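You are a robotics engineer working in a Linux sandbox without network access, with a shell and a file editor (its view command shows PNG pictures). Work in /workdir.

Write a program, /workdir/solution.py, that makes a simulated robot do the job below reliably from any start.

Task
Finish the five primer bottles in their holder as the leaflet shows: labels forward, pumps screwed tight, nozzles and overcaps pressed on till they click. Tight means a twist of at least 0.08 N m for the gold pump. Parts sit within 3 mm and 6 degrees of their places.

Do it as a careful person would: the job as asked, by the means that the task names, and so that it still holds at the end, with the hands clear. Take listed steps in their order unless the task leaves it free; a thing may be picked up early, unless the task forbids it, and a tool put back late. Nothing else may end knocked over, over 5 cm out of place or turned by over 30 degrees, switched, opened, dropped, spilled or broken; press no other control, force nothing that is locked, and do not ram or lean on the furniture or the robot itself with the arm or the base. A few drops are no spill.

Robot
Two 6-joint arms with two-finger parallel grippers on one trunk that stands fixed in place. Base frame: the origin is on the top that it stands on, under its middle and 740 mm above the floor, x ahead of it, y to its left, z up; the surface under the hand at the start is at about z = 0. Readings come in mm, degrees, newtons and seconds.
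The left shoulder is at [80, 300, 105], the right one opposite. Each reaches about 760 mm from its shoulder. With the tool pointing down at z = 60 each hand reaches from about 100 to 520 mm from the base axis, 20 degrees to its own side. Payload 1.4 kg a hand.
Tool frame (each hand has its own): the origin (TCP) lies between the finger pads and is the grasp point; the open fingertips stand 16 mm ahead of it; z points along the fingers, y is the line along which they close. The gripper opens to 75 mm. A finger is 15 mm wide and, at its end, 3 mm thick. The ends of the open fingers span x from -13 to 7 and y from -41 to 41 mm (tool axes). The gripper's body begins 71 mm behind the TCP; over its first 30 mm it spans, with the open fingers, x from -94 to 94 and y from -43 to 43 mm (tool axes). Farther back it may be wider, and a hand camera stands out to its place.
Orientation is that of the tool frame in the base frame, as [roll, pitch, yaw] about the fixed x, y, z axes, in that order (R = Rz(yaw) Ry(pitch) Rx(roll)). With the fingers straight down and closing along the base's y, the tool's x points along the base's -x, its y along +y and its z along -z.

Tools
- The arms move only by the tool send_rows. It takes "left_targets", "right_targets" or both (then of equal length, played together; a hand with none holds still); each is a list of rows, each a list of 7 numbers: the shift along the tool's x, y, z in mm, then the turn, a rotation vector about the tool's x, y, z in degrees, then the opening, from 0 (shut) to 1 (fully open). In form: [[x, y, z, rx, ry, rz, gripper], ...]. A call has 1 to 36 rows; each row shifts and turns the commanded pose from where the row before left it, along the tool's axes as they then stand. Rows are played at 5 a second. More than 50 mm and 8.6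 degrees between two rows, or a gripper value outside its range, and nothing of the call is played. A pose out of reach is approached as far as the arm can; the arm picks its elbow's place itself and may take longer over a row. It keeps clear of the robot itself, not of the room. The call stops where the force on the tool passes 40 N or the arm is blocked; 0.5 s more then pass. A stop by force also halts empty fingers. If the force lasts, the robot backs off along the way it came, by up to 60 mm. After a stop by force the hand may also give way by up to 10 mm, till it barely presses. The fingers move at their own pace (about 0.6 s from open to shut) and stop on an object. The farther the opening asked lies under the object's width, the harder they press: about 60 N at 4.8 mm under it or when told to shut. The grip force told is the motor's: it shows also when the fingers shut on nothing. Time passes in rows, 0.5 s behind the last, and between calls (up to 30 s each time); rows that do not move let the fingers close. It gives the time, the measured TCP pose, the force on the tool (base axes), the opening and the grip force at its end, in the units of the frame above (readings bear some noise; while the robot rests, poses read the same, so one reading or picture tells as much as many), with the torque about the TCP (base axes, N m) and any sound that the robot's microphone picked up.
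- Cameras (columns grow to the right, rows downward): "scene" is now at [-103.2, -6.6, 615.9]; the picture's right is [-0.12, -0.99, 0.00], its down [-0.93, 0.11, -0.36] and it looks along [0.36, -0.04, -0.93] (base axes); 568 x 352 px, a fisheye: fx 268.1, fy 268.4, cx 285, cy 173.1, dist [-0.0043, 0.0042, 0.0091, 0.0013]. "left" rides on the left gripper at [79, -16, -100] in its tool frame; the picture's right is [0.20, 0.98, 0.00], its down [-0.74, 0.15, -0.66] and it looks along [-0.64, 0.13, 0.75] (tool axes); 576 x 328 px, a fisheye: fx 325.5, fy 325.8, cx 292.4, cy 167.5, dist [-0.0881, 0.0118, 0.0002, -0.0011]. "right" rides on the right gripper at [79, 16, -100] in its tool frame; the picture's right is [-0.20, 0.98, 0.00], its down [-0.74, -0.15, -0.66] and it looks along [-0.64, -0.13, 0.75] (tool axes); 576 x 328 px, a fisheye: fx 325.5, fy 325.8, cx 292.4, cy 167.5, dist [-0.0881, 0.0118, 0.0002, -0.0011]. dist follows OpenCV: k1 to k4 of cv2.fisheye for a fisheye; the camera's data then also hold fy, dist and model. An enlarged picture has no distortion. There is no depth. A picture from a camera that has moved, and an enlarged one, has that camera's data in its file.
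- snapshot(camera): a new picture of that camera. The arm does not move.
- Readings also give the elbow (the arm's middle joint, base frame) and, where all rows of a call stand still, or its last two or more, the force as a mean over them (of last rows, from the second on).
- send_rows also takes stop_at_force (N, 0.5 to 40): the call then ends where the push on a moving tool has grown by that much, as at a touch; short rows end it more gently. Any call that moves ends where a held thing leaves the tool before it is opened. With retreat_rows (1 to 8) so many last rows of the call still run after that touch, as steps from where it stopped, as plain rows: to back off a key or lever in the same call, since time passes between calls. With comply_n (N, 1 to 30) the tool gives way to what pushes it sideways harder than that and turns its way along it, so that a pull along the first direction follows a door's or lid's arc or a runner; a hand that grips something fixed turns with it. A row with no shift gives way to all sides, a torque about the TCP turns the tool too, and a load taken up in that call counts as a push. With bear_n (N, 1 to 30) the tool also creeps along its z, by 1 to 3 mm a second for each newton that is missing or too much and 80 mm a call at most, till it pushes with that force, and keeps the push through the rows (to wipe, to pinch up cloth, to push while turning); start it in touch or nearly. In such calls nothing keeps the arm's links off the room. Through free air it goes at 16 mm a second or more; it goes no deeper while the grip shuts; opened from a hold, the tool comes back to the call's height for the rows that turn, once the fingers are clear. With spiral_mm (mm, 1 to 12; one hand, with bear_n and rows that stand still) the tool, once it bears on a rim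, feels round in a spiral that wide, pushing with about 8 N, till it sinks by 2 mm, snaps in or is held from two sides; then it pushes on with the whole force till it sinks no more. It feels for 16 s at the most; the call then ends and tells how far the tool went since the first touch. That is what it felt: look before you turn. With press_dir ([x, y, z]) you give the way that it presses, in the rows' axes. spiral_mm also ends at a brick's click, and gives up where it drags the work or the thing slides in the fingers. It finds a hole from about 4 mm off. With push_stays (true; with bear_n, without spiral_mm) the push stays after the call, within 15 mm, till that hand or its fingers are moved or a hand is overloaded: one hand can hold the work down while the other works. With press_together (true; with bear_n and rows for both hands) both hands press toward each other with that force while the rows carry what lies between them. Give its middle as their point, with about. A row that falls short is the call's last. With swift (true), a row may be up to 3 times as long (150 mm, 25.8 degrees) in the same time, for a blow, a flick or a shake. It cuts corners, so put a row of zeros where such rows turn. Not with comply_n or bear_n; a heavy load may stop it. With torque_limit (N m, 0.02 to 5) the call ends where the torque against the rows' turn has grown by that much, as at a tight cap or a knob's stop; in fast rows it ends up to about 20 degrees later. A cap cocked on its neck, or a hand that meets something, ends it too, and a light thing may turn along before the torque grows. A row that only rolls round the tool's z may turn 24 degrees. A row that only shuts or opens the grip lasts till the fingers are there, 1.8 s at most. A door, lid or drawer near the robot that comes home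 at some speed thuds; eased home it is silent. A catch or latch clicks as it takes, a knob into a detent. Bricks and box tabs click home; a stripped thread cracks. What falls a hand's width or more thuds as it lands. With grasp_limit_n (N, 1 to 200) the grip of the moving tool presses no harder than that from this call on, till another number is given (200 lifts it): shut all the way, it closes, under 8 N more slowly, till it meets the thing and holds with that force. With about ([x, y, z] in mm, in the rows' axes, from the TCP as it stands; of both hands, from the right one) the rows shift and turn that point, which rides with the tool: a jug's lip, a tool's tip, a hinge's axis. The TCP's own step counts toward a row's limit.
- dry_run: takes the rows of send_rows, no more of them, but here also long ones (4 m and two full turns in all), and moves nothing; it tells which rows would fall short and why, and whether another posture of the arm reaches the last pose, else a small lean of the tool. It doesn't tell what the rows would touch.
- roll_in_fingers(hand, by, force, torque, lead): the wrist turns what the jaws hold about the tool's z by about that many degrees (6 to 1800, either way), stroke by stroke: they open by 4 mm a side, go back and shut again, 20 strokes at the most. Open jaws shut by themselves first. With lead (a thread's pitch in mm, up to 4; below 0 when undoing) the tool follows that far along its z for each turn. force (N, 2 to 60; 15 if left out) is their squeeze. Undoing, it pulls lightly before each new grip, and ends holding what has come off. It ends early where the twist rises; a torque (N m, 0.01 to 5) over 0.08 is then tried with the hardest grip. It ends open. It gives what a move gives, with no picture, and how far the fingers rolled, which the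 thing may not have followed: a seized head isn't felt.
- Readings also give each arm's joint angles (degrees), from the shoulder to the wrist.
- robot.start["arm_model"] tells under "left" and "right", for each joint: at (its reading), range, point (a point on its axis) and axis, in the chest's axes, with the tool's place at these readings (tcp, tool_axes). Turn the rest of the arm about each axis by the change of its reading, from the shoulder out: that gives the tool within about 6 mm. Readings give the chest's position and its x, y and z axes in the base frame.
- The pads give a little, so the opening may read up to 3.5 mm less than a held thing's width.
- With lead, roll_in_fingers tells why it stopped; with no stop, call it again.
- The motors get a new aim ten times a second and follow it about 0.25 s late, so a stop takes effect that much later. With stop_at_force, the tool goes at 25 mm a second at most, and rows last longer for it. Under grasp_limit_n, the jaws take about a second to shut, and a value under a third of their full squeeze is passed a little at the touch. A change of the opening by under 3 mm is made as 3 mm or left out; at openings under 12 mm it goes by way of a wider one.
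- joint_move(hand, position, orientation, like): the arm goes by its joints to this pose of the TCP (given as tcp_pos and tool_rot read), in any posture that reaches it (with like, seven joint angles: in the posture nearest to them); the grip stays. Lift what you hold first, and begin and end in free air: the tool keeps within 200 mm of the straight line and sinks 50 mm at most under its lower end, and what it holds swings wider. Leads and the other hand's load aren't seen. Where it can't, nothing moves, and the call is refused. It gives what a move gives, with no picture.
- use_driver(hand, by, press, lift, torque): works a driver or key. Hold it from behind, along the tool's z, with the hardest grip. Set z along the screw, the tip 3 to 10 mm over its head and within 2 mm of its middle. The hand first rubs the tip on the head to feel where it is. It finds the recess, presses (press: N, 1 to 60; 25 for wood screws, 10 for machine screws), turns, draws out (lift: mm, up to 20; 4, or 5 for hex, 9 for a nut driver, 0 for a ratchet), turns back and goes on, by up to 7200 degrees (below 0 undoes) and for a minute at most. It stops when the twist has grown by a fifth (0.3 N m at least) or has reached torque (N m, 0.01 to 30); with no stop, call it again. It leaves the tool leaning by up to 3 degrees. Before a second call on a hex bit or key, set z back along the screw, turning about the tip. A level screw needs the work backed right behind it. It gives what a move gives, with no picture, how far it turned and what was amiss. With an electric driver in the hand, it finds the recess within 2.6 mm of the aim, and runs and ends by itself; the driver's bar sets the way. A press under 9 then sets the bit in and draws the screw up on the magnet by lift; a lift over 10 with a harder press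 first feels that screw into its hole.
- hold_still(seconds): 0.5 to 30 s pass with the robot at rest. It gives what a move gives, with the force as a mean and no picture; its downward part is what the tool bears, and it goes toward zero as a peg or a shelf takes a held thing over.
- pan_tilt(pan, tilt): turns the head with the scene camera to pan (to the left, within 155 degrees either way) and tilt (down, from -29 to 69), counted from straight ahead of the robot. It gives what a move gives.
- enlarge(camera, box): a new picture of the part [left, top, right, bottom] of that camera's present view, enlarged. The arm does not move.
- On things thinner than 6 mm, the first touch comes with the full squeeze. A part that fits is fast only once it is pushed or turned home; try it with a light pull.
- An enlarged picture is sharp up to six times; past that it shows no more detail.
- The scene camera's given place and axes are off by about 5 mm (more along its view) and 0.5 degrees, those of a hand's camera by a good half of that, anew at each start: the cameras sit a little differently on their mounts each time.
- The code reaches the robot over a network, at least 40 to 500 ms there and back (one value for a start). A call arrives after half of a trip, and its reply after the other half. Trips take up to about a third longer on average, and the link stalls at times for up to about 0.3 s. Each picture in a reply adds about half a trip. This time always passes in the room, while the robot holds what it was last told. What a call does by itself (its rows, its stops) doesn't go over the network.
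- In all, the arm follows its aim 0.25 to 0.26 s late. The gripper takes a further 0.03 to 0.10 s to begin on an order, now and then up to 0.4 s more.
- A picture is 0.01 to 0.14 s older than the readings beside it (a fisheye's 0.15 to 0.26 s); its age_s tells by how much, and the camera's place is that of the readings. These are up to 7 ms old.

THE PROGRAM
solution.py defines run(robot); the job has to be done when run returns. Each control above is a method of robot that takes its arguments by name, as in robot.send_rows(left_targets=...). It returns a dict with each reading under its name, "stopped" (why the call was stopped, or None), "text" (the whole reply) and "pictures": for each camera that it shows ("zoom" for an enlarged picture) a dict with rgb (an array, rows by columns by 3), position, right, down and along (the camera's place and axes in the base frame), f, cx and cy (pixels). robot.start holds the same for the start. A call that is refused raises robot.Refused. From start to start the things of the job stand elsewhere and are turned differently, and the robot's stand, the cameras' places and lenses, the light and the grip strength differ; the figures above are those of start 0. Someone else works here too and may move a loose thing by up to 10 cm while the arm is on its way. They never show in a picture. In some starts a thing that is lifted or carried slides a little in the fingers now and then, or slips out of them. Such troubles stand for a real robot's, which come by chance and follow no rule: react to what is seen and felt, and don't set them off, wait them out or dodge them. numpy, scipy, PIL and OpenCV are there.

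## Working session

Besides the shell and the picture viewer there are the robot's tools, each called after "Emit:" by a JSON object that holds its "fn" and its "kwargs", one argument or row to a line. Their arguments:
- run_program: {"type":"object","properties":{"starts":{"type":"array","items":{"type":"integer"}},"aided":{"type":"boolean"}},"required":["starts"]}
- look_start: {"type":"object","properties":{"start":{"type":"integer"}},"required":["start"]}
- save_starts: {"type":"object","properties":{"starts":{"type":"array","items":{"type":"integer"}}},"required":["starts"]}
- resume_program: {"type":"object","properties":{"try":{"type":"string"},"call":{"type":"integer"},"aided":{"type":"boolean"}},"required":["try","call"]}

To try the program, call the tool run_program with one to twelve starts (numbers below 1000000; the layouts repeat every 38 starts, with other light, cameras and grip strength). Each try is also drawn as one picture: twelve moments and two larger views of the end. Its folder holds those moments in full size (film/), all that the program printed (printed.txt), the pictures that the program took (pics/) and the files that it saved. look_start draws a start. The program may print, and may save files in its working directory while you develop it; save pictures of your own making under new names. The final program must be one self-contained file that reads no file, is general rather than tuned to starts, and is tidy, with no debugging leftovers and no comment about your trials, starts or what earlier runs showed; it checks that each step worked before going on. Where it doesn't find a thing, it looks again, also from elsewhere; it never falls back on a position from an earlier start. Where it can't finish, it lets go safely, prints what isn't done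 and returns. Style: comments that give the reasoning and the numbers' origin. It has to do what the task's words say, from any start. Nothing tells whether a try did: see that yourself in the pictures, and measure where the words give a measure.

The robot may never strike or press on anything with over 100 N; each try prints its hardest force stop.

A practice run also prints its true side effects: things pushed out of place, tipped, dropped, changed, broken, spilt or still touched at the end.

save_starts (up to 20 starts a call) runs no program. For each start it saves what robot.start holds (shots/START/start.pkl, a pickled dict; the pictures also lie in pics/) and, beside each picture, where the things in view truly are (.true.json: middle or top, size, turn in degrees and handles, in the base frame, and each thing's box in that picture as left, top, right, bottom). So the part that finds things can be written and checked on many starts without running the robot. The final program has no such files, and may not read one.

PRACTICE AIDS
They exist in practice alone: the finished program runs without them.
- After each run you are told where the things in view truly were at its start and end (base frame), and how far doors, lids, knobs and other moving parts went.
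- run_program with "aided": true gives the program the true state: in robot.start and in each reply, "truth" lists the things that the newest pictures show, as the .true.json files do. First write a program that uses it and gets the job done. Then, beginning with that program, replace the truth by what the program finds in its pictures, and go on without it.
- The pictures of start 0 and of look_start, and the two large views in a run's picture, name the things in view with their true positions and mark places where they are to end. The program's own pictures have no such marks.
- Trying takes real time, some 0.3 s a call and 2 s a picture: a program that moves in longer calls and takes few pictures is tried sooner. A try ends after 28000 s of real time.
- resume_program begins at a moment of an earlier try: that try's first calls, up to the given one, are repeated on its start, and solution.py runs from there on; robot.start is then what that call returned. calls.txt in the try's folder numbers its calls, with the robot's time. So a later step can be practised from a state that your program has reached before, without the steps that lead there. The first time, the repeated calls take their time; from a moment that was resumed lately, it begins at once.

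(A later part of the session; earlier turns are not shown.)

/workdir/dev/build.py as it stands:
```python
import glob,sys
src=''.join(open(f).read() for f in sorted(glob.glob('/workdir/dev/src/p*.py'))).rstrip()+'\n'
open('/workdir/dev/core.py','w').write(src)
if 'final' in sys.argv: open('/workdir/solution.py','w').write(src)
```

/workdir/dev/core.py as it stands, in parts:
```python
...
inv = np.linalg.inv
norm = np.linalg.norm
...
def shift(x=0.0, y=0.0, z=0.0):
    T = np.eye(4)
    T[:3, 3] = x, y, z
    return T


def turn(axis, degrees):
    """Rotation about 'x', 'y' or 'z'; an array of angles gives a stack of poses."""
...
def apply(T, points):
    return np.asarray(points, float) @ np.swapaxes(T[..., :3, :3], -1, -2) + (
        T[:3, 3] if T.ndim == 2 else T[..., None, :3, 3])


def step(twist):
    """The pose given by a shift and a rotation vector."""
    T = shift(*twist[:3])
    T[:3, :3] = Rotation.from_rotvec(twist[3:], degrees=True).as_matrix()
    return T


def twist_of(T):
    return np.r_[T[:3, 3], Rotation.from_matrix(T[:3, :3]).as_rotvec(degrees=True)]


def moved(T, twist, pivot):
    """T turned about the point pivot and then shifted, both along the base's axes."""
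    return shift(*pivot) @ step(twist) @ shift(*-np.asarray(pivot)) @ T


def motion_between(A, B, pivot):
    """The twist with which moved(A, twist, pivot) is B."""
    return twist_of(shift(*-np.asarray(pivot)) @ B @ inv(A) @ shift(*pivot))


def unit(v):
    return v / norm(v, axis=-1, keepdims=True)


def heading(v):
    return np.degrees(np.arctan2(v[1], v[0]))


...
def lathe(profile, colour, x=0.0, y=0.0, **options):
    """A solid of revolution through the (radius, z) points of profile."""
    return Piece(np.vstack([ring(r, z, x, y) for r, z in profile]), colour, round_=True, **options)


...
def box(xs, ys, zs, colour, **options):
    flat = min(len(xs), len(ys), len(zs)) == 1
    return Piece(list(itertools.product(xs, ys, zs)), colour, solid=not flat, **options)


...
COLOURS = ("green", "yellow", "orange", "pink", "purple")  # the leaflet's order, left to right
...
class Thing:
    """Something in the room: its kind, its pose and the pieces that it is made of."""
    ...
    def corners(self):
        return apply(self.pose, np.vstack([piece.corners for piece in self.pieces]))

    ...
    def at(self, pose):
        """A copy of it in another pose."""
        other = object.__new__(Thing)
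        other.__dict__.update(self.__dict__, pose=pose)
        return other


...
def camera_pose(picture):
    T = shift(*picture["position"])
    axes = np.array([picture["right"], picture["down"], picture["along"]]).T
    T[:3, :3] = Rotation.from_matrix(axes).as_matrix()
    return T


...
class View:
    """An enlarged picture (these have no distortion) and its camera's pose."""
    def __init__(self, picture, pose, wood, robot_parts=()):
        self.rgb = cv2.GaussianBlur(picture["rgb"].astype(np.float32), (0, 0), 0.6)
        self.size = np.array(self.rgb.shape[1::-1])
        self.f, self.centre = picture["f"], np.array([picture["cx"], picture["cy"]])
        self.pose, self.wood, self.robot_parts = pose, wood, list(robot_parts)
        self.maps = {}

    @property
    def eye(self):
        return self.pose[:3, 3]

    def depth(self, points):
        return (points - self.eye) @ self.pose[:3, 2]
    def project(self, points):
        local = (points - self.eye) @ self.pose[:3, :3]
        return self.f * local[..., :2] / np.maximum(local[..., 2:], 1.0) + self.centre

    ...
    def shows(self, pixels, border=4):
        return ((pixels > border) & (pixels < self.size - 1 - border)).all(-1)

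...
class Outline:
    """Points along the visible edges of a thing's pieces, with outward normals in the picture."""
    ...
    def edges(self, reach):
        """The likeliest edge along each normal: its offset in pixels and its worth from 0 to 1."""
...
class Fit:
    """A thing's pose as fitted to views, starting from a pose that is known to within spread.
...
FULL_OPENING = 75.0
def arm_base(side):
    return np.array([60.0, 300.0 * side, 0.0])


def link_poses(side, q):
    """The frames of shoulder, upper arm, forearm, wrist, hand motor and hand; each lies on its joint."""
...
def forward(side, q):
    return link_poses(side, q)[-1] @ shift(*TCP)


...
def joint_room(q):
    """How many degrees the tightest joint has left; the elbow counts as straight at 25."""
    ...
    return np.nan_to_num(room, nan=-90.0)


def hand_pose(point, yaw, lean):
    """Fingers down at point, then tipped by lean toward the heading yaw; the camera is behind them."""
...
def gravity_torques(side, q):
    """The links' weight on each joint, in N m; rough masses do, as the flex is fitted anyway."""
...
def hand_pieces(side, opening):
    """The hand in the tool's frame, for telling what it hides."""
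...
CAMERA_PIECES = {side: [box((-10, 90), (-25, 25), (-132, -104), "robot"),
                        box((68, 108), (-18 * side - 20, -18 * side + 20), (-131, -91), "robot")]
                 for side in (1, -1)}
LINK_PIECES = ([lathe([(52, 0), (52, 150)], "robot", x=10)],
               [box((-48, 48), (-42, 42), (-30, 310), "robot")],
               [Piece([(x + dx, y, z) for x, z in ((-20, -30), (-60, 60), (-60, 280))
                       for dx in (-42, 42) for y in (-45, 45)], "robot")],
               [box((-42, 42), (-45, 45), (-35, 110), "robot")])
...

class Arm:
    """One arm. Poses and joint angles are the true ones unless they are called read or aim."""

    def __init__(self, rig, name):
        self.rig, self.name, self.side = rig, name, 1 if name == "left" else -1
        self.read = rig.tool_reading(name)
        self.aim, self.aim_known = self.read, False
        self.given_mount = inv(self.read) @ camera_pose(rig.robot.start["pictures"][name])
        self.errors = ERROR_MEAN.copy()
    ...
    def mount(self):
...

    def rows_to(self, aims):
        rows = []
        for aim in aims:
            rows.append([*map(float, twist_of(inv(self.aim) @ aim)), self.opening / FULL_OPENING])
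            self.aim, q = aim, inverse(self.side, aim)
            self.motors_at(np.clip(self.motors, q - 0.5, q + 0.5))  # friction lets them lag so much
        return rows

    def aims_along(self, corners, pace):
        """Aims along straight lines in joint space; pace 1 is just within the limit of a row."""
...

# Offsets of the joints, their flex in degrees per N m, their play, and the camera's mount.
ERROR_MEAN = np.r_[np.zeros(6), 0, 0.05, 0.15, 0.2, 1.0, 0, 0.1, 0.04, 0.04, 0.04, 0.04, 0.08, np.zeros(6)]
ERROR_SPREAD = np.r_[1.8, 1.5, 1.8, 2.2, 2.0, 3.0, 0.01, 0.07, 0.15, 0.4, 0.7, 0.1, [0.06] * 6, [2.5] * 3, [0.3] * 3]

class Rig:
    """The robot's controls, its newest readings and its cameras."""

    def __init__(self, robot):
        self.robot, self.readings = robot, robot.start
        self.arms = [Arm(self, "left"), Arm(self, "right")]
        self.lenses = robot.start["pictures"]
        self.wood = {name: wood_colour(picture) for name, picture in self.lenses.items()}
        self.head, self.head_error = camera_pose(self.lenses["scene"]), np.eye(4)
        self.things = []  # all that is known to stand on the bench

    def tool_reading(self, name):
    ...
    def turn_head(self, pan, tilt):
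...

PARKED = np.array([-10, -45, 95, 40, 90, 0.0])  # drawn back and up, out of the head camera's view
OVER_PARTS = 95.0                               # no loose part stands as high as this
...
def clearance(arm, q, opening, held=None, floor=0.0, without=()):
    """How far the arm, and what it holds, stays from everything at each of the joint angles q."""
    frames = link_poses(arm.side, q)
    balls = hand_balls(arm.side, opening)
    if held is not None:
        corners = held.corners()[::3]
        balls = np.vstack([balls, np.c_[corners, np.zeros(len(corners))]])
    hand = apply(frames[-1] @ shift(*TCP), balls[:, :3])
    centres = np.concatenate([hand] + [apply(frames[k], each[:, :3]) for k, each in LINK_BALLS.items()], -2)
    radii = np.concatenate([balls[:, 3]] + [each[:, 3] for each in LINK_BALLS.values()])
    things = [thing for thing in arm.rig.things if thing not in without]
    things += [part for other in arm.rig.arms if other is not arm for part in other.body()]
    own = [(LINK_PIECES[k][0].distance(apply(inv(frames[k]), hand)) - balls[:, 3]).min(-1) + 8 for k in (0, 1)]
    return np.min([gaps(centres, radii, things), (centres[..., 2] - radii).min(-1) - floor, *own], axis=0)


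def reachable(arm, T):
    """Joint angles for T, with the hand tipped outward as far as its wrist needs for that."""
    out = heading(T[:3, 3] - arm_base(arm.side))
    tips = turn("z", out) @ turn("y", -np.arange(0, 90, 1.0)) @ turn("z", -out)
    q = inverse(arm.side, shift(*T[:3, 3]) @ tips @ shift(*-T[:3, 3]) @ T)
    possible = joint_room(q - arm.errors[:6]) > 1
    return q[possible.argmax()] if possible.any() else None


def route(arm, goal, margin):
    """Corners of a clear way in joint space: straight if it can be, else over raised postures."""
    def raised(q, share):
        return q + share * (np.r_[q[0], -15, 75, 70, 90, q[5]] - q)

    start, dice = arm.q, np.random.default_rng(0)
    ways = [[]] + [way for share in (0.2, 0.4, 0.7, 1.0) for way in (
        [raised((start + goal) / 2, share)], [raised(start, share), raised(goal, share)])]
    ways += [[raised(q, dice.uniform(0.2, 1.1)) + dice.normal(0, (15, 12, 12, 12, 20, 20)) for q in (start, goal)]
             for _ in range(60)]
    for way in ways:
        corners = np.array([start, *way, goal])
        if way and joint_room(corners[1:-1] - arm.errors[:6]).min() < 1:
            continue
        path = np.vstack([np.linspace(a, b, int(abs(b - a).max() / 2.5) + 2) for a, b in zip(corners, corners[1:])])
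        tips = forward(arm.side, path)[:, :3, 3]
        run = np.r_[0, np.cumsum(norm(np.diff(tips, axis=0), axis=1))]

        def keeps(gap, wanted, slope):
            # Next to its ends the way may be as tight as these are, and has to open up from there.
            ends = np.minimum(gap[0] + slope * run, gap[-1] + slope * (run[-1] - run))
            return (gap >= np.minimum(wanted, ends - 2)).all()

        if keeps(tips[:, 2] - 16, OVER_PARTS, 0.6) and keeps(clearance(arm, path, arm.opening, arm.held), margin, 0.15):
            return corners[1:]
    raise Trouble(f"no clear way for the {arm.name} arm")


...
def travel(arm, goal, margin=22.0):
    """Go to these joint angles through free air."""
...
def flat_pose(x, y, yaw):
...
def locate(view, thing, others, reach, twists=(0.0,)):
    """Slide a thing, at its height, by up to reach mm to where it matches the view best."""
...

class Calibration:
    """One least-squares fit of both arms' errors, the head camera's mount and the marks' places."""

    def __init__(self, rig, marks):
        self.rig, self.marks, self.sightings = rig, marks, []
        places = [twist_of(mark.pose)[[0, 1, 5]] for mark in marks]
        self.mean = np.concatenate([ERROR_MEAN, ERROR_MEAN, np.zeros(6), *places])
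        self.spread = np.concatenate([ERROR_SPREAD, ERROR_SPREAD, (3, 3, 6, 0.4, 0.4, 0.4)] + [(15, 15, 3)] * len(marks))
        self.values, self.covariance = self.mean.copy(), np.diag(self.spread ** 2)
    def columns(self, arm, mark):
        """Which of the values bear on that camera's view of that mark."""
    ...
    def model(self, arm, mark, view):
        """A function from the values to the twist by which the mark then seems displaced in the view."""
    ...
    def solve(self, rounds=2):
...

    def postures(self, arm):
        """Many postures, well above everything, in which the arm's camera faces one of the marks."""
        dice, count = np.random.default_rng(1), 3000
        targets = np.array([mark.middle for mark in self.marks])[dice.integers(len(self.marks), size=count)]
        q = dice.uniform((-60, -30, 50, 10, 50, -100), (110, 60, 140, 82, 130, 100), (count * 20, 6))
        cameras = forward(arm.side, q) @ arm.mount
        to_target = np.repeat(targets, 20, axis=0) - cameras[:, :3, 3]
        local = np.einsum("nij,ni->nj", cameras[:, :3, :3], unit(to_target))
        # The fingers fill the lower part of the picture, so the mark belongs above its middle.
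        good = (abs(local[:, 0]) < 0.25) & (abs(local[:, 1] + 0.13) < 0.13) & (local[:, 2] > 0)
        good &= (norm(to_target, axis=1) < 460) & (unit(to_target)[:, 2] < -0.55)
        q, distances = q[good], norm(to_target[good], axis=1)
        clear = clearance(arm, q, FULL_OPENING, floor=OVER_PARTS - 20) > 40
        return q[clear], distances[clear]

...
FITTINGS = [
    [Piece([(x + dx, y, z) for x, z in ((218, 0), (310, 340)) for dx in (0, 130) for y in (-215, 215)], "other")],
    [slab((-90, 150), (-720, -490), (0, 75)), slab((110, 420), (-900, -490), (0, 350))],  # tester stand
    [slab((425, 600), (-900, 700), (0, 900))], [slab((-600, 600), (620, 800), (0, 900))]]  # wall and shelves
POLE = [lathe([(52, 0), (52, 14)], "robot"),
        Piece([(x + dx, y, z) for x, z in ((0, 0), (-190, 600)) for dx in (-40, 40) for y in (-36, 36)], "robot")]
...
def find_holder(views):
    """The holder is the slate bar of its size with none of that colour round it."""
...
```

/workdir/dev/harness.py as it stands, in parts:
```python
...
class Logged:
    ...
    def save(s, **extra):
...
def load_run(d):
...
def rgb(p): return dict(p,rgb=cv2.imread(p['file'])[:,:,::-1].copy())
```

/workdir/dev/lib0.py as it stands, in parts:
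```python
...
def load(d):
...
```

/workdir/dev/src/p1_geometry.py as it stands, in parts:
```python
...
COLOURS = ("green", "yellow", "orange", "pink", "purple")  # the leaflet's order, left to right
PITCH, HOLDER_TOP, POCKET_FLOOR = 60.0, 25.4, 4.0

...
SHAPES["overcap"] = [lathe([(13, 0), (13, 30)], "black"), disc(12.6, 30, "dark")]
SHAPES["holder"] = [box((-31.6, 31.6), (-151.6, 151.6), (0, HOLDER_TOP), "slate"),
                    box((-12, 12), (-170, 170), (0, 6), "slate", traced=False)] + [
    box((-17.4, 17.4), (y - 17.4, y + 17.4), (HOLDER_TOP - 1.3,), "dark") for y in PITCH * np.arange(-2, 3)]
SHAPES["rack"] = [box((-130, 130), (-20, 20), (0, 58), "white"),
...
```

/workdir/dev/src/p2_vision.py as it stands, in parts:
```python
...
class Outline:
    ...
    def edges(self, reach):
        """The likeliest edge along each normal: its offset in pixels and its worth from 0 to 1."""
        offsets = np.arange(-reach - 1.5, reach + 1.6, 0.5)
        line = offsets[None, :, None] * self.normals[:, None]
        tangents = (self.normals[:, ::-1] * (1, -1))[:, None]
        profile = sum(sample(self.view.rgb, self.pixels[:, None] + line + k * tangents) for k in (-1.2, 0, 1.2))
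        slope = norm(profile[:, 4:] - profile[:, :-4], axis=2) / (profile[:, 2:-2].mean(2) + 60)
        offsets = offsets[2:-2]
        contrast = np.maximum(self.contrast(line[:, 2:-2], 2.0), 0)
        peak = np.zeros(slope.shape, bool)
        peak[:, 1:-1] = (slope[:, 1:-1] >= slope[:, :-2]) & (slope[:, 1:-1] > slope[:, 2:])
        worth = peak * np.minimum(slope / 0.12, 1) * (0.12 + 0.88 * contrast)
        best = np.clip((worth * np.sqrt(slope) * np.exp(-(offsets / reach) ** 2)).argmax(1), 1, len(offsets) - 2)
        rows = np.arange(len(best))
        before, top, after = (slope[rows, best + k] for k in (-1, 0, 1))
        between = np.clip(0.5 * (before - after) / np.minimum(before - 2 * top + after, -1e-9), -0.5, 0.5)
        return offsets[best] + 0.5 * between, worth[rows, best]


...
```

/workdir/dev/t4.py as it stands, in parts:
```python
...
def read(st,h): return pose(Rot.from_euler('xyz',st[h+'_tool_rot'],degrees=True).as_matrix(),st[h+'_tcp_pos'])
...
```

View /workdir/pics/a.png

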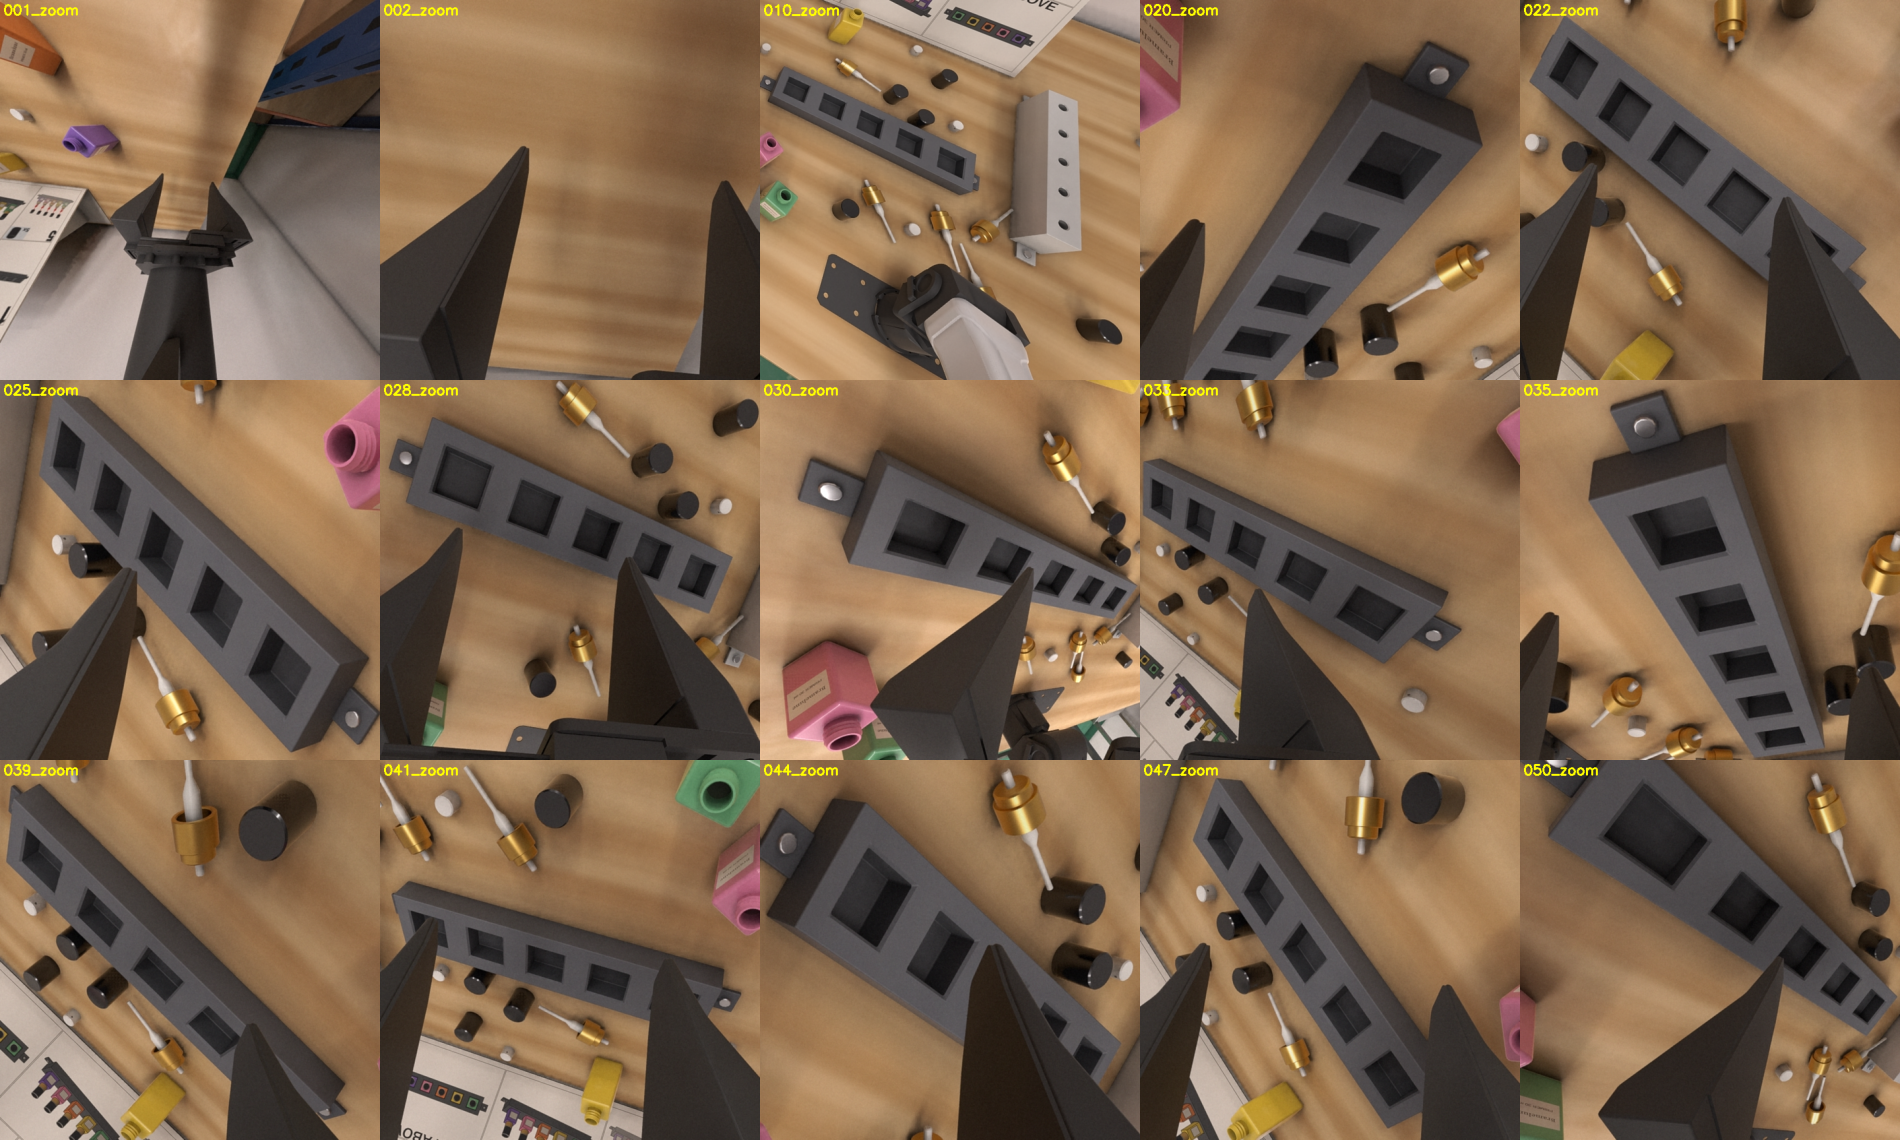

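```bash
cd /workdir/dev; cat > bundle.py <<'E'
"""Offline shape measurement: parametric pieces against measured edge points."""
from core import *
def hull_dist(view,pose,corners,pts):
    px=view.project(apply(pose,corners)); o=cv2.convexHull(px.astype(np.float32),returnPoints=False)[:,0]; h=px[o]; s=np.roll(h,-1,0)-h
    k=norm(s,axis=1)>1e-3; n=unit(s[k])[:,::-1]*(1,-1)
    return (pts@n.T-(h[k]*n).sum(1)).max(1)
def collect(view,thing,others,reach,count=400,minw=.3):
    ol=Outline(view,thing,others,count)
    if len(ol.pixels)<5: return []
    off,w=ol.edges(reach); P=ol.pixels+off[:,None]*ol.normals
    return [(i,P[(ol.owners==p)&(w>minw)]) for i,p in enumerate(thing.pieces) if ((ol.owners==p)&(w>minw)).any()]
def measure(make,g,sdg,groups,spread,rounds=((6,1.5),(3,.7),(2.5,.5)),bias=False):
    """groups: list of dict(views=[...],pose=T,others=[...]); one free pose per group."""
    g=np.array(g,float); g0=g.copy(); sdg=np.array(sdg,float); b=0.
    for G in groups: G.setdefault('pose0',G['pose'])
    for reach,width in rounds:
        pieces=make(g); data=[[(v,i,P) for v in G['views'] for i,P in collect(v,Thing('x',G['pose'],pieces),G.get('others',[]),reach)] for G in groups]
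        for it in range(4):
            base=make(g); var=[make(g+.01*d) for d in np.eye(len(g))]; N=np.diag(np.r_[sdg**-2.,1 if bias else 1e9]); r=N@np.r_[g0-g,-b]; back=[]; allr=[]
            for G,D in zip(groups,data):
                if not D: back.append(None); continue
                mid=Thing('x',G['pose'],base).middle
                f=lambda T,pc: np.concatenate([hull_dist(v,T,pc[i].corners,P) for v,i,P in D])
                e0=f(G['pose'],base); Jp=np.array([f(moved(G['pose'],.01*d,mid),base)-e0 for d in np.eye(6)]).T/.01; Jg=np.c_[np.array([f(G['pose'],pc)-e0 for pc in var]).T/.01,-np.ones(len(e0))]
                e0=e0-b; w=1/(1+(e0/width)**2)**2/1.5; allr.append(e0)
                Pi=np.diag(np.array(G.get('spread',spread),float)**-2); so=motion_between(G['pose0'],G['pose'],mid)
                A=Jp.T@(Jp*w[:,None])+Pi; B=Jp.T@(Jg*w[:,None]); rp=-Jp.T@(w*e0)-Pi@so; Ai=inv(A)
                N+=Jg.T@(Jg*w[:,None])-B.T@Ai@B; r+=-Jg.T@(w*e0)-B.T@Ai@rp; back.append((Ai,B,rp,mid))
            dg=np.linalg.solve(N,r); g+=dg[:-1]; b+=dg[-1]
            for G,bk in zip(groups,back):
                if bk: G['pose']=moved(G['pose'],bk[0]@(bk[2]-bk[1]@dg),bk[3])
    e=np.concatenate(allr); return g,np.sqrt(np.diag(inv(N)))[:-1],b,np.median(abs(e))*1.48,(abs(e)<1).mean()
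E
cat > t10.py <<'E'
from bundle import *
from harness import *
import core
np.set_printoptions(precision=2,suppress=True,linewidth=220)
def load_views(d):
    log={e['n']:e for e in load_run(d)}; X=pickle.load(open(d+'/extra.pkl','rb')); out=[]
    for name,n,pose,rq,play in X['views']:
        p=rgb(log[n]['pics']['zoom']); side=1 if name=='left' else -1
        parts=[] if name is None else [Thing('robot',pose@inv(X['mounts'][name]@step(X['values'][(0 if side>0 else 24)+18:][:6])),hand_pieces(side,75))]
        v=View(p,pose,X['wood'][name or 'scene'],parts); v.name,v.rq,v.play,v.given=name,rq,play,camera_pose(p)
        val=X['values']
        if name is None: v.pose=v.given@step(val[48:54])
        else:
            e=val[:24] if side>0 else val[24:48]; T=forward(side,rq+e[:6]+e[6:12]*gravity_torques(side,rq)-e[12:18]*play); v.pose=T@X['mounts'][name]@step(e[18:]); parts[0].pose=T
        out.append(v)
    return out,X
if __name__=='__main__':
    def make(g): return [box((-g[0],g[0]),(-g[1],g[1]),(0,g[2]),'slate'),box((-12,12),(-176,176),(0,6),'slate',traced=False)]+[box((-g[3],g[3]),(y-g[3],y+g[3]),(g[2]-g[4],),'dark') for y in 60*np.arange(-2,3)]
    for st in (0,1,7,15):
        V,X=load_views(f'../runs/011_start{st}'); H=flat_pose(*X['values'][54:57])
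        for bias in (False,True):
            print(st,*measure(make,[31.6,151.6,25.4,17.4,1.3],[3]*5,[dict(views=[v],pose=H) for v in V],[3,3,3,1,1,1],bias=bias))
E
python3 t10.py
```

```text
0 [ 31.73 151.81  25.37  17.41   1.31] [0.03 0.06 0.11 0.01 0.07] -2.4773230568975443e-08 0.18342314632776438 0.9651149491021389
0 [ 31.9  151.94  25.4   17.56   1.28] [0.06 0.07 0.12 0.04 0.07] -0.2989999974687676 0.18984557469992372 0.9649823200638759
1 [ 31.81 151.84  25.07  17.42   1.25] [0.03 0.06 0.12 0.01 0.07] -2.8851541993472548e-08 0.15715376292923025 0.9614809704495804
1 [ 32.01 152.03  25.29  17.61   1.24] [0.05 0.07 0.12 0.04 0.07] -0.389572038632197 0.14555115708111988 0.9652713891444342
7 [ 31.8  151.85  25.05  17.35   1.27] [0.03 0.07 0.12 0.02 0.08] -2.991560135504154e-08 0.20328273608562183 0.962144420131291
7 [ 32.05 152.06  25.11  17.57   1.22] [0.05 0.08 0.12 0.04 0.08] -0.4032324694734727 0.1940561369280389 0.964664697516683
15 [ 31.77 151.82  25.12  17.39   1.26] [0.03 0.07 0.12 0.01 0.07] -2.3019439617582707e-08 0.1822435390547638 0.9718341343467084
15 [ 31.94 151.99  25.17  17.55   1.24] [0.05 0.08 0.12 0.05 0.07] -0.2969320646592704 0.1826508607654837 0.9782584332623557
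```

```bash
cd /workdir/dev; python3 - <<'E'
p='src/p2_vision.py'
s=open(p).read()
s=s.replace('''        slope = norm(profile[:, 4:] - profile[:, :-4], axis=2) / (profile[:, 2:-2].mean(2) + 60)
''','''        slope = norm(profile[:, 4:] - profile[:, :-4], axis=2)
        relative = slope / (profile[:, 2:-2].mean(2) + 60)
''')
s=s.replace('''peak * np.minimum(slope / 0.12, 1)''','''peak * np.minimum(relative / 0.12, 1)''')
s=s.replace('''(worth * np.sqrt(slope) * np.exp''','''(worth * np.sqrt(relative) * np.exp''')
open(p,'w').write(s)
E
python3 build.py; python3 t10.py
```

```text
0 [ 31.73 151.83  25.47  17.55   1.31] [0.03 0.06 0.11 0.01 0.07] -5.786597252007455e-10 0.15144069629403714 0.9651775486827033
0 [ 31.74 151.84  25.47  17.55   1.31] [0.06 0.07 0.11 0.04 0.07] -0.004460307790308321 0.15158445725925185 0.965868743557439
1 [ 31.8  151.87  25.39  17.55   1.26] [0.03 0.06 0.11 0.01 0.07] -5.057026362066932e-09 0.13207976810868777 0.9642402499710682
1 [ 31.83 151.9   25.42  17.58   1.26] [0.05 0.07 0.12 0.04 0.07] -0.05700968828149751 0.13404264969367433 0.9644511347846225
7 [ 31.8  151.87  25.28  17.52   1.25] [0.03 0.07 0.12 0.01 0.08] -5.570272135211986e-09 0.17161638826648784 0.9649219265449747
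7 [ 31.83 151.89  25.28  17.55   1.24] [0.05 0.08 0.12 0.04 0.08] -0.05489516930407957 0.1737349643933371 0.9635703279771076
15 [ 31.76 151.86  25.34  17.54   1.27] [0.03 0.07 0.11 0.01 0.07] 2.4782199794199227e-09 0.15563806340072828 0.9784439205119568
15 [ 31.75 151.85  25.33  17.53   1.27] [0.05 0.08 0.12 0.04 0.07] 0.021268176855282876 0.15594421398682845 0.9787807342539575
```

```bash
cd /workdir/dev; sed -i 's/PITCH, HOLDER_TOP, POCKET_FLOOR = 60.0, 25.4, 4.0/PITCH, HOLDER_TOP, POCKET_FLOOR = 60.0, 25.35, 4.0/; s/box((-31.6, 31.6), (-151.6, 151.6)/box((-31.8, 31.8), (-151.85, 151.85)/; s/box((-12, 12), (-170, 170), (0, 6)/box((-12, 12), (-176, 176), (0, 6)/; s/box((-17.4, 17.4), (y - 17.4, y + 17.4), (HOLDER_TOP - 1.3,)/box((-17.55, 17.55), (y - 17.55, y + 17.55), (HOLDER_TOP - 1.27,)/' src/p1_geometry.py; python3 build.py; cat > t11.py <<'E'
from t10 import *
for st in (0,1,7,15):
    V,X=load_views(f'../runs/011_start{st}'); H=Thing('holder',flat_pose(*X['values'][54:57])); obs=[]
    for v in V:
        f=Fit([v],H,[],[5,5,5,2,2,2],reach=6); lever=np.eye(6); lever[:3,3:]=np.radians(np.cross(np.eye(3),f.pivot-v.eye)).T
        nz=(.2,.06) if v.name else (.1,.03)
        obs.append((v,f,inv(np.linalg.cholesky(f.covariance+lever@np.diag([nz[0]**2]*3+[nz[1]**2]*3)@lever.T)),None if v.name is None else gravity_torques(1 if v.name=='left' else -1,v.rq)))
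    for terms in ('','b','t','k','bk'):
        sd=np.r_[ERROR_SPREAD,np.array([5,5,2,.5,.5,.01])*('b' in terms)+1e-4,np.array([.02]*6)*('k' in terms)+1e-6]; mean=np.r_[ERROR_MEAN,np.zeros(12)]
        sd=np.r_[sd,sd,3,3,6,.4,.4,.4,15,15,3,np.array([2,.5,.5,2.])*('t' in terms)+1e-4]; mean=np.r_[mean,mean,np.zeros(6),X['values'][54:57],np.zeros(4)]
        def res(z,o):
            v,f,W,tq=o
            if v.name is None: C=v.given@step(z[72:78])
            else:
                s=1 if v.name=='left' else -1; e=z[:36] if s>0 else z[36:72]; q=v.rq+e[:6]+e[6:12]*tq-e[12:18]*v.play+e[30:36]*(v.rq-[30,20,90,50,90,0])
                C=step([0,0,*z[81:85]])@moved(forward(s,q),e[24:30],arm_base(s))@X['mounts'][v.name]@step(e[18:24])
            return W@motion_between(f.pose,v.pose@inv(C)@flat_pose(*z[78:81]),f.pivot)
        z=mean.copy()
        for it in range(3):
            r0=np.concatenate([res(z,o) for o in obs]); J=np.zeros((len(r0),len(z)))
            for k,o in enumerate(obs):
                cols=np.r_[{None:np.arange(72,78),'left':np.arange(36),'right':np.arange(36,72)}[o[0].name],78:85]
                for c in cols:
                    if sd[c]>2e-4: d=np.zeros(len(z)); d[c]=sd[c]*.01; J[6*k:6*k+6,c]=(res(z+d,o)-r0[6*k:6*k+6])/d[c]
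            N=J.T@J+np.diag(sd**-2.); z+=np.linalg.solve(N,-J.T@r0+(mean-z)/sd**2)
        r0=np.array([res(z,o) for o in obs]); print(st,terms.ljust(2),'chi2 scene %.0f arms %.0f prior %.0f'%((r0[:3]**2).sum(),(r0[3:]**2).sum(),(((z-mean)/sd)**2).sum()),'holder',z[78:81],np.sqrt(np.diag(inv(N)))[78:81],*([z[24:29],z[60:65]] if 'b' in terms else []),*([z[81:]] if 't' in terms else []),*([z[30:36]*100,z[66:72]*100] if terms=='k' else []))
E
python3 t11.py
```

```text
0    chi2 scene 99 arms 155 prior 18 holder [294.7   -2.08  -0.36] [0.37 0.64 0.08]
0 b  chi2 scene 8 arms 71 prior 28 holder [300.68  -2.78  -0.21] [0.67 2.47 0.31] [ 7.99 -0.35 -1.49  0.06 -0.51] [10.48 -3.01 -4.06 -0.16 -0.18]
0 t  chi2 scene 101 arms 127 prior 21 holder [294.44   0.51   0.12] [0.4  1.71 0.27] [-2.95  0.16 -0.1   0.56]
0 k  chi2 scene 78 arms 127 prior 19 holder [295.42  -3.16  -0.44] [0.4  0.7  0.09] [-0.24 -0.36  0.28  0.49  0.92  0.1 ] [-0.56  0.35  0.61  1.66 -1.25 -0.  ]
0 bk chi2 scene 8 arms 61 prior 27 holder [300.7   -3.    -0.24] [0.67 2.48 0.31] [ 7.24 -0.05 -1.15  0.21 -0.37] [10.27 -2.78 -2.11 -0.1  -0.24]
1    chi2 scene 60 arms 220 prior 40 holder [305.56  39.92  -1.54] [0.42 0.59 0.08]
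1 b  chi2 scene 4 arms 72 prior 35 holder [301.2   43.55  -0.62] [0.73 2.49 0.31] [-9.38  2.3  -0.45  0.13 -0.98] [ 3.69 -4.95 -2.34  0.22 -0.92]
1 t  chi2 scene 15 arms 114 prior 39 holder [302.87  49.22   0.04] [0.49 1.81 0.27] [-4.43  0.24 -0.78  1.85]
1 k  chi2 scene 51 arms 213 prior 39 holder [305.13  39.77  -1.54] [0.47 0.72 0.1 ] [ 0.09  0.65 -0.26 -0.34  0.62 -0.12] [ 0.27  0.08 -0.24  0.34  0.03  0.05]
1 bk chi2 scene 4 arms 70 prior 34 holder [301.21  43.43  -0.64] [0.73 2.5  0.31] [-9.7   2.34 -0.64  0.22 -0.86] [ 3.7  -4.77 -2.17  0.26 -0.94]
7    chi2 scene 79 arms 188 prior 26 holder [255.59  -4.02  -1.26] [0.43 0.66 0.1 ]
7 b  chi2 scene 9 arms 77 prior 28 holder [251.37  -1.48  -0.43] [0.65 2.25 0.31] [-12.25  -2.16  -0.19   0.13  -0.43] [ 0.6  -2.15 -0.78 -0.21 -0.6 ]
7 t  chi2 scene 29 arms 98 prior 28 holder [254.07   4.49   0.34] [0.47 1.5  0.26] [-1.73  0.01 -0.86  1.88]
7 k  chi2 scene 73 arms 174 prior 27 holder [255.55  -3.94  -1.19] [0.44 0.72 0.1 ] [ 0.37  0.31 -0.32 -1.37  0.17 -0.05] [-0.26 -0.05 -0.14  0.07 -0.04  0.05]
7 bk chi2 scene 9 arms 70 prior 28 holder [251.37  -1.39  -0.41] [0.65 2.25 0.31] [-11.99  -2.18  -1.71   0.13  -0.43] [ 0.33 -2.12 -0.43 -0.21 -0.58]
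15    chi2 scene 34 arms 196 prior 33 holder [ 304.22 -193.25    1.25] [0.43 0.55 0.08]
15 b  chi2 scene 6 arms 69 prior 33 holder [ 300.21 -196.36    0.38] [1.28 2.48 0.31] [ 7.55  3.36 -2.31 -0.14 -1.22] [-6.5   1.06 -0.12  0.12 -0.44]
15 t  chi2 scene 8 arms 99 prior 30 holder [ 297.   -203.68   -0.43] [0.99 1.61 0.26] [-3.34  0.14 -0.79 -1.98]
15 k  chi2 scene 34 arms 179 prior 33 holder [ 304.33 -192.93    1.29] [0.48 0.63 0.09] [ 0.29 -0.22 -0.13  0.63 -0.2  -0.03] [-0.07  0.14  0.18  0.59  0.81  0.  ]
15 bk chi2 scene 6 arms 63 prior 31 holder [ 300.26 -196.27    0.39] [1.28 2.49 0.31] [ 7.44  3.42 -1.23 -0.08 -1.18] [-6.99  1.05 -0.54  0.12 -0.45]
```

```bash
cd /workdir/dev; python3 - <<'E'
p='src/p4_robot.py'
s=open(p).read()
a=s.index('class Arm:'); b=s.index('    def rows_to(')
s=s[:a]+'''# What an arm's readings leave out: the joints' offsets, their flex in degrees per N m, the
# gears' play, and how the camera and the arm's foot sit. Means and spreads are from fits.
OFFSET, FLEX, PLAY, MOUNT, FOOT = (slice(6 * k, 6 * k + 6) for k in range(5))
ERROR_MEAN = np.r_[[0] * 6, 0, 0.05, 0.15, 0.2, 1.0, 0, 0.1, 0.04, 0.04, 0.04, 0.04, 0.08, [0] * 12]
ERROR_SPREAD = np.r_[1.8, 1.5, 1.8, 2.2, 2.0, 3.0, 0.01, 0.07, 0.15, 0.4, 0.7, 0.1, [0.06] * 6,
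                     [2.5] * 3, [0.3] * 3, 8, 5, 2.5, 0.3, 0.7, 0.01]


class Arm:
    """One arm. Poses and joint angles are the true ones unless they are called read or aim."""

    def __init__(self, rig, name):
        self.rig, self.name, self.side = rig, name, 1 if name == "left" else -1
        self.read = rig.tool_reading(name)
        self.aim, self.aim_known = self.read, False
        self.given_mount = inv(self.read) @ camera_pose(rig.lenses[name])
        self.play, self.motors = np.zeros(6), self.read_q
        self.opening, self.held = FULL_OPENING, None
        self.set_errors(ERROR_MEAN)

    def set_errors(self, errors):
        self.errors = errors
        self.mount = self.given_mount @ step(errors[MOUNT])
        self.foot = moved(np.eye(4), errors[FOOT], arm_base(self.side))

    def bias(self, q):
        """True less read joint angles."""
        return self.errors[OFFSET] + self.errors[FLEX] * gravity_torques(self.side, q) - self.errors[PLAY] * self.play

    def frames(self, q):
        return [self.foot @ frame for frame in link_poses(self.side, q)]

    def forward(self, q):
        return self.foot @ forward(self.side, q)

    def inverse(self, T):
        return inverse(self.side, inv(self.foot) @ T)

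    def room(self, q):
        return joint_room(q - self.errors[OFFSET])

    @property
    def read_q(self):
        return inverse(self.side, self.read)

    @property
    def q(self):
        return self.read_q + self.bias(self.read_q)

    @property
    def pose(self):
        return self.forward(self.q)

    @property
    def width(self):
        return self.rig.readings[self.name + "_gripper_width"]

    def note(self, read):
        """Take a new reading of the tool's pose."""
        self.read = read
        self.motors_at(self.read_q)

    def motors_at(self, q):
        """Keep track of the side of its play on which each gear lies."""
        self.play = np.clip(self.play + (q - self.motors) / np.maximum(self.errors[PLAY], 0.03), -1, 1)
        self.motors = q

    def body(self, with_camera=True):
        hand = hand_pieces(self.side, self.width) + CAMERA_PIECES[self.side] * with_camera
        return [Thing("robot", self.pose, hand)] + [
            Thing("robot", frame, pieces) for frame, pieces in zip(self.frames(self.q), LINK_PIECES)]

'''+s[b:]
a=s.index('# Offsets of the joints, their flex'); b=s.index('class Rig:')
s=s[:a]+s[b:]
s=s.replace('''        self.arms = [Arm(self, "left"), Arm(self, "right")]
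        self.lenses = robot.start["pictures"]
''','''        self.lenses = robot.start["pictures"]
        self.arms = [Arm(self, "left"), Arm(self, "right")]
''')
open(p,'w').write(s)
p='src/p5_motion.py'
s=open(p).read()
s=s.replace('link_poses(arm.side, q)','arm.frames(q)').replace('inverse(arm.side, shift','arm.inverse(shift').replace('joint_room(q - arm.errors[:6])','arm.room(q)').replace('joint_room(corners[1:-1] - arm.errors[:6])','arm.room(corners[1:-1])').replace('forward(arm.side, path)','arm.forward(path)')
s=s.replace('PARKED = np.array([-10, -45, 95, 40, 90, 0.0])','PARKED = np.array([-10, -45, 95, 45, 90, 0.0])')
open(p,'w').write(s)
p='src/p6_calibration.py'
s=open(p).read()
a=s.index('class Calibration:'); b=s.index('    def postures(')
s=s[:a]+'''class Sighting:
    """One view of a mark; it tells how the mark would seem to lie there if given values were true."""

    def __init__(self, rig, arm, view, columns):
        self.arm, self.columns, self.believed = arm, columns, view.pose
        if arm is None:
            self.given = view.pose @ inv(rig.head_error)
        else:
            self.read_q, self.play = arm.read_q, arm.play
            self.torques = gravity_torques(arm.side, self.read_q)
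        self.pose = self.pivot = self.whiten = None

    def seeming_pose(self, values):
        if self.arm is None:
            camera = self.given @ step(values[:6])
        else:
            q = self.read_q + values[OFFSET] + values[FLEX] * self.torques - values[PLAY] * self.play
            tool = moved(forward(self.arm.side, q), values[FOOT], arm_base(self.arm.side))
            camera = tool @ self.arm.given_mount @ step(values[MOUNT])
        return self.believed @ inv(camera) @ flat_pose(*values[-3:])

    def miss(self, values):
        """The twist from the measured to the seeming pose, and its slopes by the values."""
        values = values[self.columns]
        twists = np.array([motion_between(self.pose, self.seeming_pose(values + nudge), self.pivot)
                           for nudge in 0.01 * np.eye(len(values) + 1, len(values), -1)])
        return twists[0], (twists[1:] - twists[0]).T / 0.01


class Calibration:
    """One least-squares fit of both arms' errors, the head camera's mount and the marks' places."""

    def __init__(self, rig, marks):
        self.rig, self.marks, self.sightings = rig, marks, []
        groups = [(arm, ERROR_MEAN, ERROR_SPREAD) for arm in rig.arms] + [(None, np.zeros(6), (3, 3, 5, 0.35, 0.35, 0.35))]
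        groups += [(mark, twist_of(mark.pose)[[0, 1, 5]], (12, 12, 2)) for mark in marks]
        owners, means, spreads = zip(*groups)
        ends = np.cumsum([len(mean) for mean in means])
        self.columns = {owner: np.arange(end - len(mean), end) for owner, mean, end in zip(owners, means, ends)}
        self.mean, self.spread = np.concatenate(means), np.concatenate(spreads)
        self.values, self.covariance = self.mean.copy(), np.diag(self.spread ** 2)

    def sight(self, arm, view):
        """Measure each mark that the view shows, and refit. Tells whether any was found."""
        found = False
        for mark in self.marks:
            if view.shows(view.project(apply(mark.pose, mark.pieces[0].corners))).sum() < 3:
                continue
            seen = Sighting(self.rig, arm, view, np.r_[self.columns[arm], self.columns[mark]])
            expected = mark.at(seen.seeming_pose(self.values[seen.columns]))
            seen.pose, seen.pivot = expected.pose, expected.middle
            slopes = seen.miss(self.values)[1]
            doubt = np.sqrt(np.diag(slopes @ self.covariance[np.ix_(seen.columns, seen.columns)] @ slopes.T))
            twists = np.arange(-int(doubt[5]), int(doubt[5]) + 1) * 2.2
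            others = [thing for thing in self.rig.things if thing is not mark]
            start = locate(view, expected, others, 3 + 3 * doubt[:3].max(), twists)
            fit = Fit([view], expected, others, 3 * doubt + (3, 3, 3, 1, 1, 1), reach=5 + doubt.max(), start=start)
            self.last = (mark.kind, fit, doubt, expected)
            if fit.score > 0.6 and fit.seen > 0.35:
                # Besides the fit's own doubt, a camera is about 0.25 mm and 0.06 degrees off the model.
                lever = np.eye(6)
                lever[:3, 3:] = np.radians(np.cross(np.eye(3), fit.pivot - view.eye)).T
                noise = fit.covariance + lever @ np.diag([0.25 ** 2] * 3 + [0.06 ** 2] * 3) @ lever.T
                seen.pose, seen.whiten = fit.pose, inv(np.linalg.cholesky(noise))
                self.sightings.append(seen)
                self.solve()
                found = True
        return found

    def solve(self):
        for careful in (False, True):
            normal = np.diag(self.spread ** -2.0)
            pull = normal @ (self.mean - self.values)
            for seen in self.sightings:
                miss, slopes = (seen.whiten @ each for each in seen.miss(self.values))
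                weight = 1 / (1 + miss @ miss / 60) if careful else 1.0  # a false match must not count
                normal[np.ix_(seen.columns, seen.columns)] += weight * slopes.T @ slopes
                pull[seen.columns] -= weight * slopes.T @ miss
            self.covariance = inv(normal)
            self.values = self.values + self.covariance @ pull
        for arm in self.rig.arms:
            arm.set_errors(self.values[self.columns[arm]])
        self.rig.head_error = step(self.values[self.columns[None]])
        for mark in self.marks:
            mark.pose = flat_pose(*self.values[self.columns[mark]])

'''+s[b:]
s=s.replace('forward(arm.side, q) @ arm.mount','arm.forward(q) @ arm.mount')
open(p,'w').write(s)
p='src/p2_vision.py'
s=open(p).read()
s=s.replace('''        self.pose, self.wood, self.robot_parts = pose, wood, list(robot_parts)
        self.maps = {}
''','''        self.pose, self.wood, self.robot_parts = pose, wood, list(robot_parts)
        self.maps = {}
        # The exposure changes from picture to picture, so take the wood's brightness from this one.
        log = np.log((self.rgb[::6, ::6].reshape(-1, 3) + 4) / (wood + 4))
        wooden = (norm(log[:, ::2] - log[:, 1:2], axis=1) < 0.09) & (log[:, 1] > -0.7)
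        if wooden.mean() > 0.08:
            self.wood = (wood + 4) * np.exp(np.median(log[wooden, 1])) - 4
''')
open(p,'w').write(s)
E
python3 build.py
cat >> harness.py <<'E'
def checkpoint(obj,rig,path):
    r=rig.robot; rig.robot=None
    try: pickle.dump(obj,open(path,'wb'))
    finally: rig.robot=r
def record_views(rig,robot):
    """Keep every look (without its pixels) for offline study."""
    import core
    robot.views=[]; old=core.Rig.look
    def look(self,arm,points,*a,**k):
        v=old(self,arm,points,*a,**k); v.n=robot.n; v.name=arm.name if arm else 'scene'; v.tag=getattr(robot,'tag',None)
        robot.views.append(dict(n=v.n,name=v.name,tag=v.tag,pose=v.pose.copy(),wood=self.wood[v.name],tool=arm.pose if arm else None,width=arm.width if arm else None,
            bodies=[(e.side,e.q,e.foot,e.width,e is not arm) for e in self.arms],rq=arm.read_q if arm else None,play=arm.play.copy() if arm else None))
        return v
    core.Rig.look=look
def load_views(d,pick=lambda r:True):
    import core
    log={e['n']:e for e in load_run(d)}; X=pickle.load(open(d+'/extra.pkl','rb')); out=[]
    for r in X['views']:
        if not pick(r): continue
        parts=[]
        for side,q,foot,w,cam in r['bodies']:
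            parts+=[core.Thing('robot',foot@core.forward(side,q),core.hand_pieces(side,w)+core.CAMERA_PIECES[side]*cam)]+[core.Thing('robot',foot@f,p) for f,p in zip(core.link_poses(side,q),core.LINK_PIECES)]
        v=core.View(rgb(log[r['n']]['pics']['zoom']),r['pose'],r['wood'],parts); v.__dict__.update({k:x for k,x in r.items() if k not in('pose','wood')}); out.append(v)
    return out,X
def truth_of(start):
    """Union of the true things over what is stored for that layout."""
    import json,os
    seen=[]
    def add(L):
        for t in L or []:
            if not any(s['name']==t['name'] and np.linalg.norm(np.subtract(s['centre'],t['centre']))<4 for s in seen): seen.append(t)
    for f in glob.glob(f'/workdir/shots/{start%38}/pics/*.true.json'): add(json.load(open(f))['things'])
    for f in glob.glob(f'/workdir/runs/00[568]_start{start%38}/log.pkl'):
        for e in pickle.load(open(f,'rb')): add(e['reply'].get('truth'))
    return seen
E
cat > ../solution.py <<'E'
import sys; sys.path.insert(0,'/workdir/dev')
from core import *
from harness import *
import os,warnings; warnings.simplefilter('ignore')
np.set_printoptions(precision=1,suppress=True,linewidth=200)
def run(robot):
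    st=int(os.getcwd().split('start')[-1]); robot=Logged(robot); g=Rig(robot); L,R=g.arms; record_views(g,robot); cal=None
    try:
        g.play({a:a.aims_along([PARKED],1) for a in g.arms})
        sq=np.array([(1,1,0),(1,-1,0),(-1,1,0),(-1,-1,0)])
        g.turn_head(0,58); v=g.look(None,np.array([300,50,0])+sq*(100,480,0))
        H=find_holder([v]); H.pose=Fit([v],H,[],[10,10,.01,.01,.01,3],reach=8).pose
        K=Thing('rack',H.pose@shift(50,-239.5))
        g.things=[H,K,Thing('robot',np.eye(4),POLE)]+[Thing('other',H.pose,p) for p in FITTINGS]
        cal=Calibration(g,[H]); robot.tag='cal'
        for pan in (30,0,-30):
            g.turn_head(pan,58); cal.sight(None,g.look(None,np.vstack([H.corners(),K.corners()])))
        truth=truth_of(st); parts=[]
        for t in truth:
            k=t['name'].split(); k=k[0] if k[-1]=='bottle' else k[-1]; c=np.array(t['centre'])
            parts.append(Thing(k,shift(*c),[lathe([(45,-13),(45,14)],'other')]) if k=='pump' else Thing(k,shift(c[0],c[1],0)@turn('z',t['yaw'])))
        g.things+=parts
        def close_up(a,c,r,bearings,dist,elev):
            for b in bearings:
                best=None
                for db,de,dd in itertools.product((0,15,-15,30,-30),(0,8,16,26),(0,25,60)):
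                    d=apply(turn('z',b+db)@turn('y',elev+de),(1,0,0)); T=hand_pose((0,0,0),b+db,90-(elev+de)-40-10); T[:3,3]=c-d*(dist+dd)-T[:3,:3]@a.mount[:3,3]
                    q=a.inverse(T)
                    if a.room(q)>2 and clearance(a,q[None],75)[0]>10: best=q; break
                if best is None: continue
                try: travel(a,best,15)
                except Trouble as e: print(e); continue
                g.look(a,c+r*np.vstack([np.eye(3),-np.eye(3)]))
        for a in g.arms:
            robot.tag='cal'; cal.run(a,9)
            robot.tag='finger'; spots=[np.array([x,y*a.side,0.]) for x in range(250,450,25) for y in range(200,450,25)]
            s=max(spots,key=lambda p:min(norm((t.middle-p)[:2])-t.radius for t in g.things if t.kind not in('robot','other')))
            travel(a,reachable(a,hand_pose(s+(-20,0,100),0,-8)))
            for w in (75,50,25,4):
                a.opening=w; g.play({a:[a.aim]*4}); g.look(a,apply(a.pose,[(x,y*(w/2+10),z) for x,z in((6,22),(6,-18),(-35,-15)) for y in(1,-1)]))
            a.opening=75; g.play({a:[a.aim]*2})
            for kinds,r,el in ((COLOURS,48,30),(('pump',),50,35),(('nozzle',),13,30),(('overcap',),24,30)):
                c=[p for p in parts if p.kind in kinds and 200<norm(p.middle-arm_base(a.side))<400]
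                if c:
                    p=max(c,key=lambda p:min(norm(o.middle-p.middle) for o in parts+[H,K] if o is not p)); az=heading(p.middle-arm_base(a.side)); robot.tag=(p.kind,tuple(p.middle))
                    close_up(a,p.middle,r,az+np.array((-100,-30,30,100) if kinds is COLOURS or p.kind=='pump' else (-50,50)),150,el)
            if a is R:
                robot.tag='rack'; az=heading(K.middle-arm_base(-1)); close_up(a,K.middle,150,az+np.array((-90,-30,30,90)),300,45)
            travel(a,PARKED)
    finally:
        robot.save(views=robot.views,values=cal and cal.values,mounts={a.name:(a.given_mount,a.mount) for a in g.arms},holder=H.pose)
E
```

```text
(no output)
```

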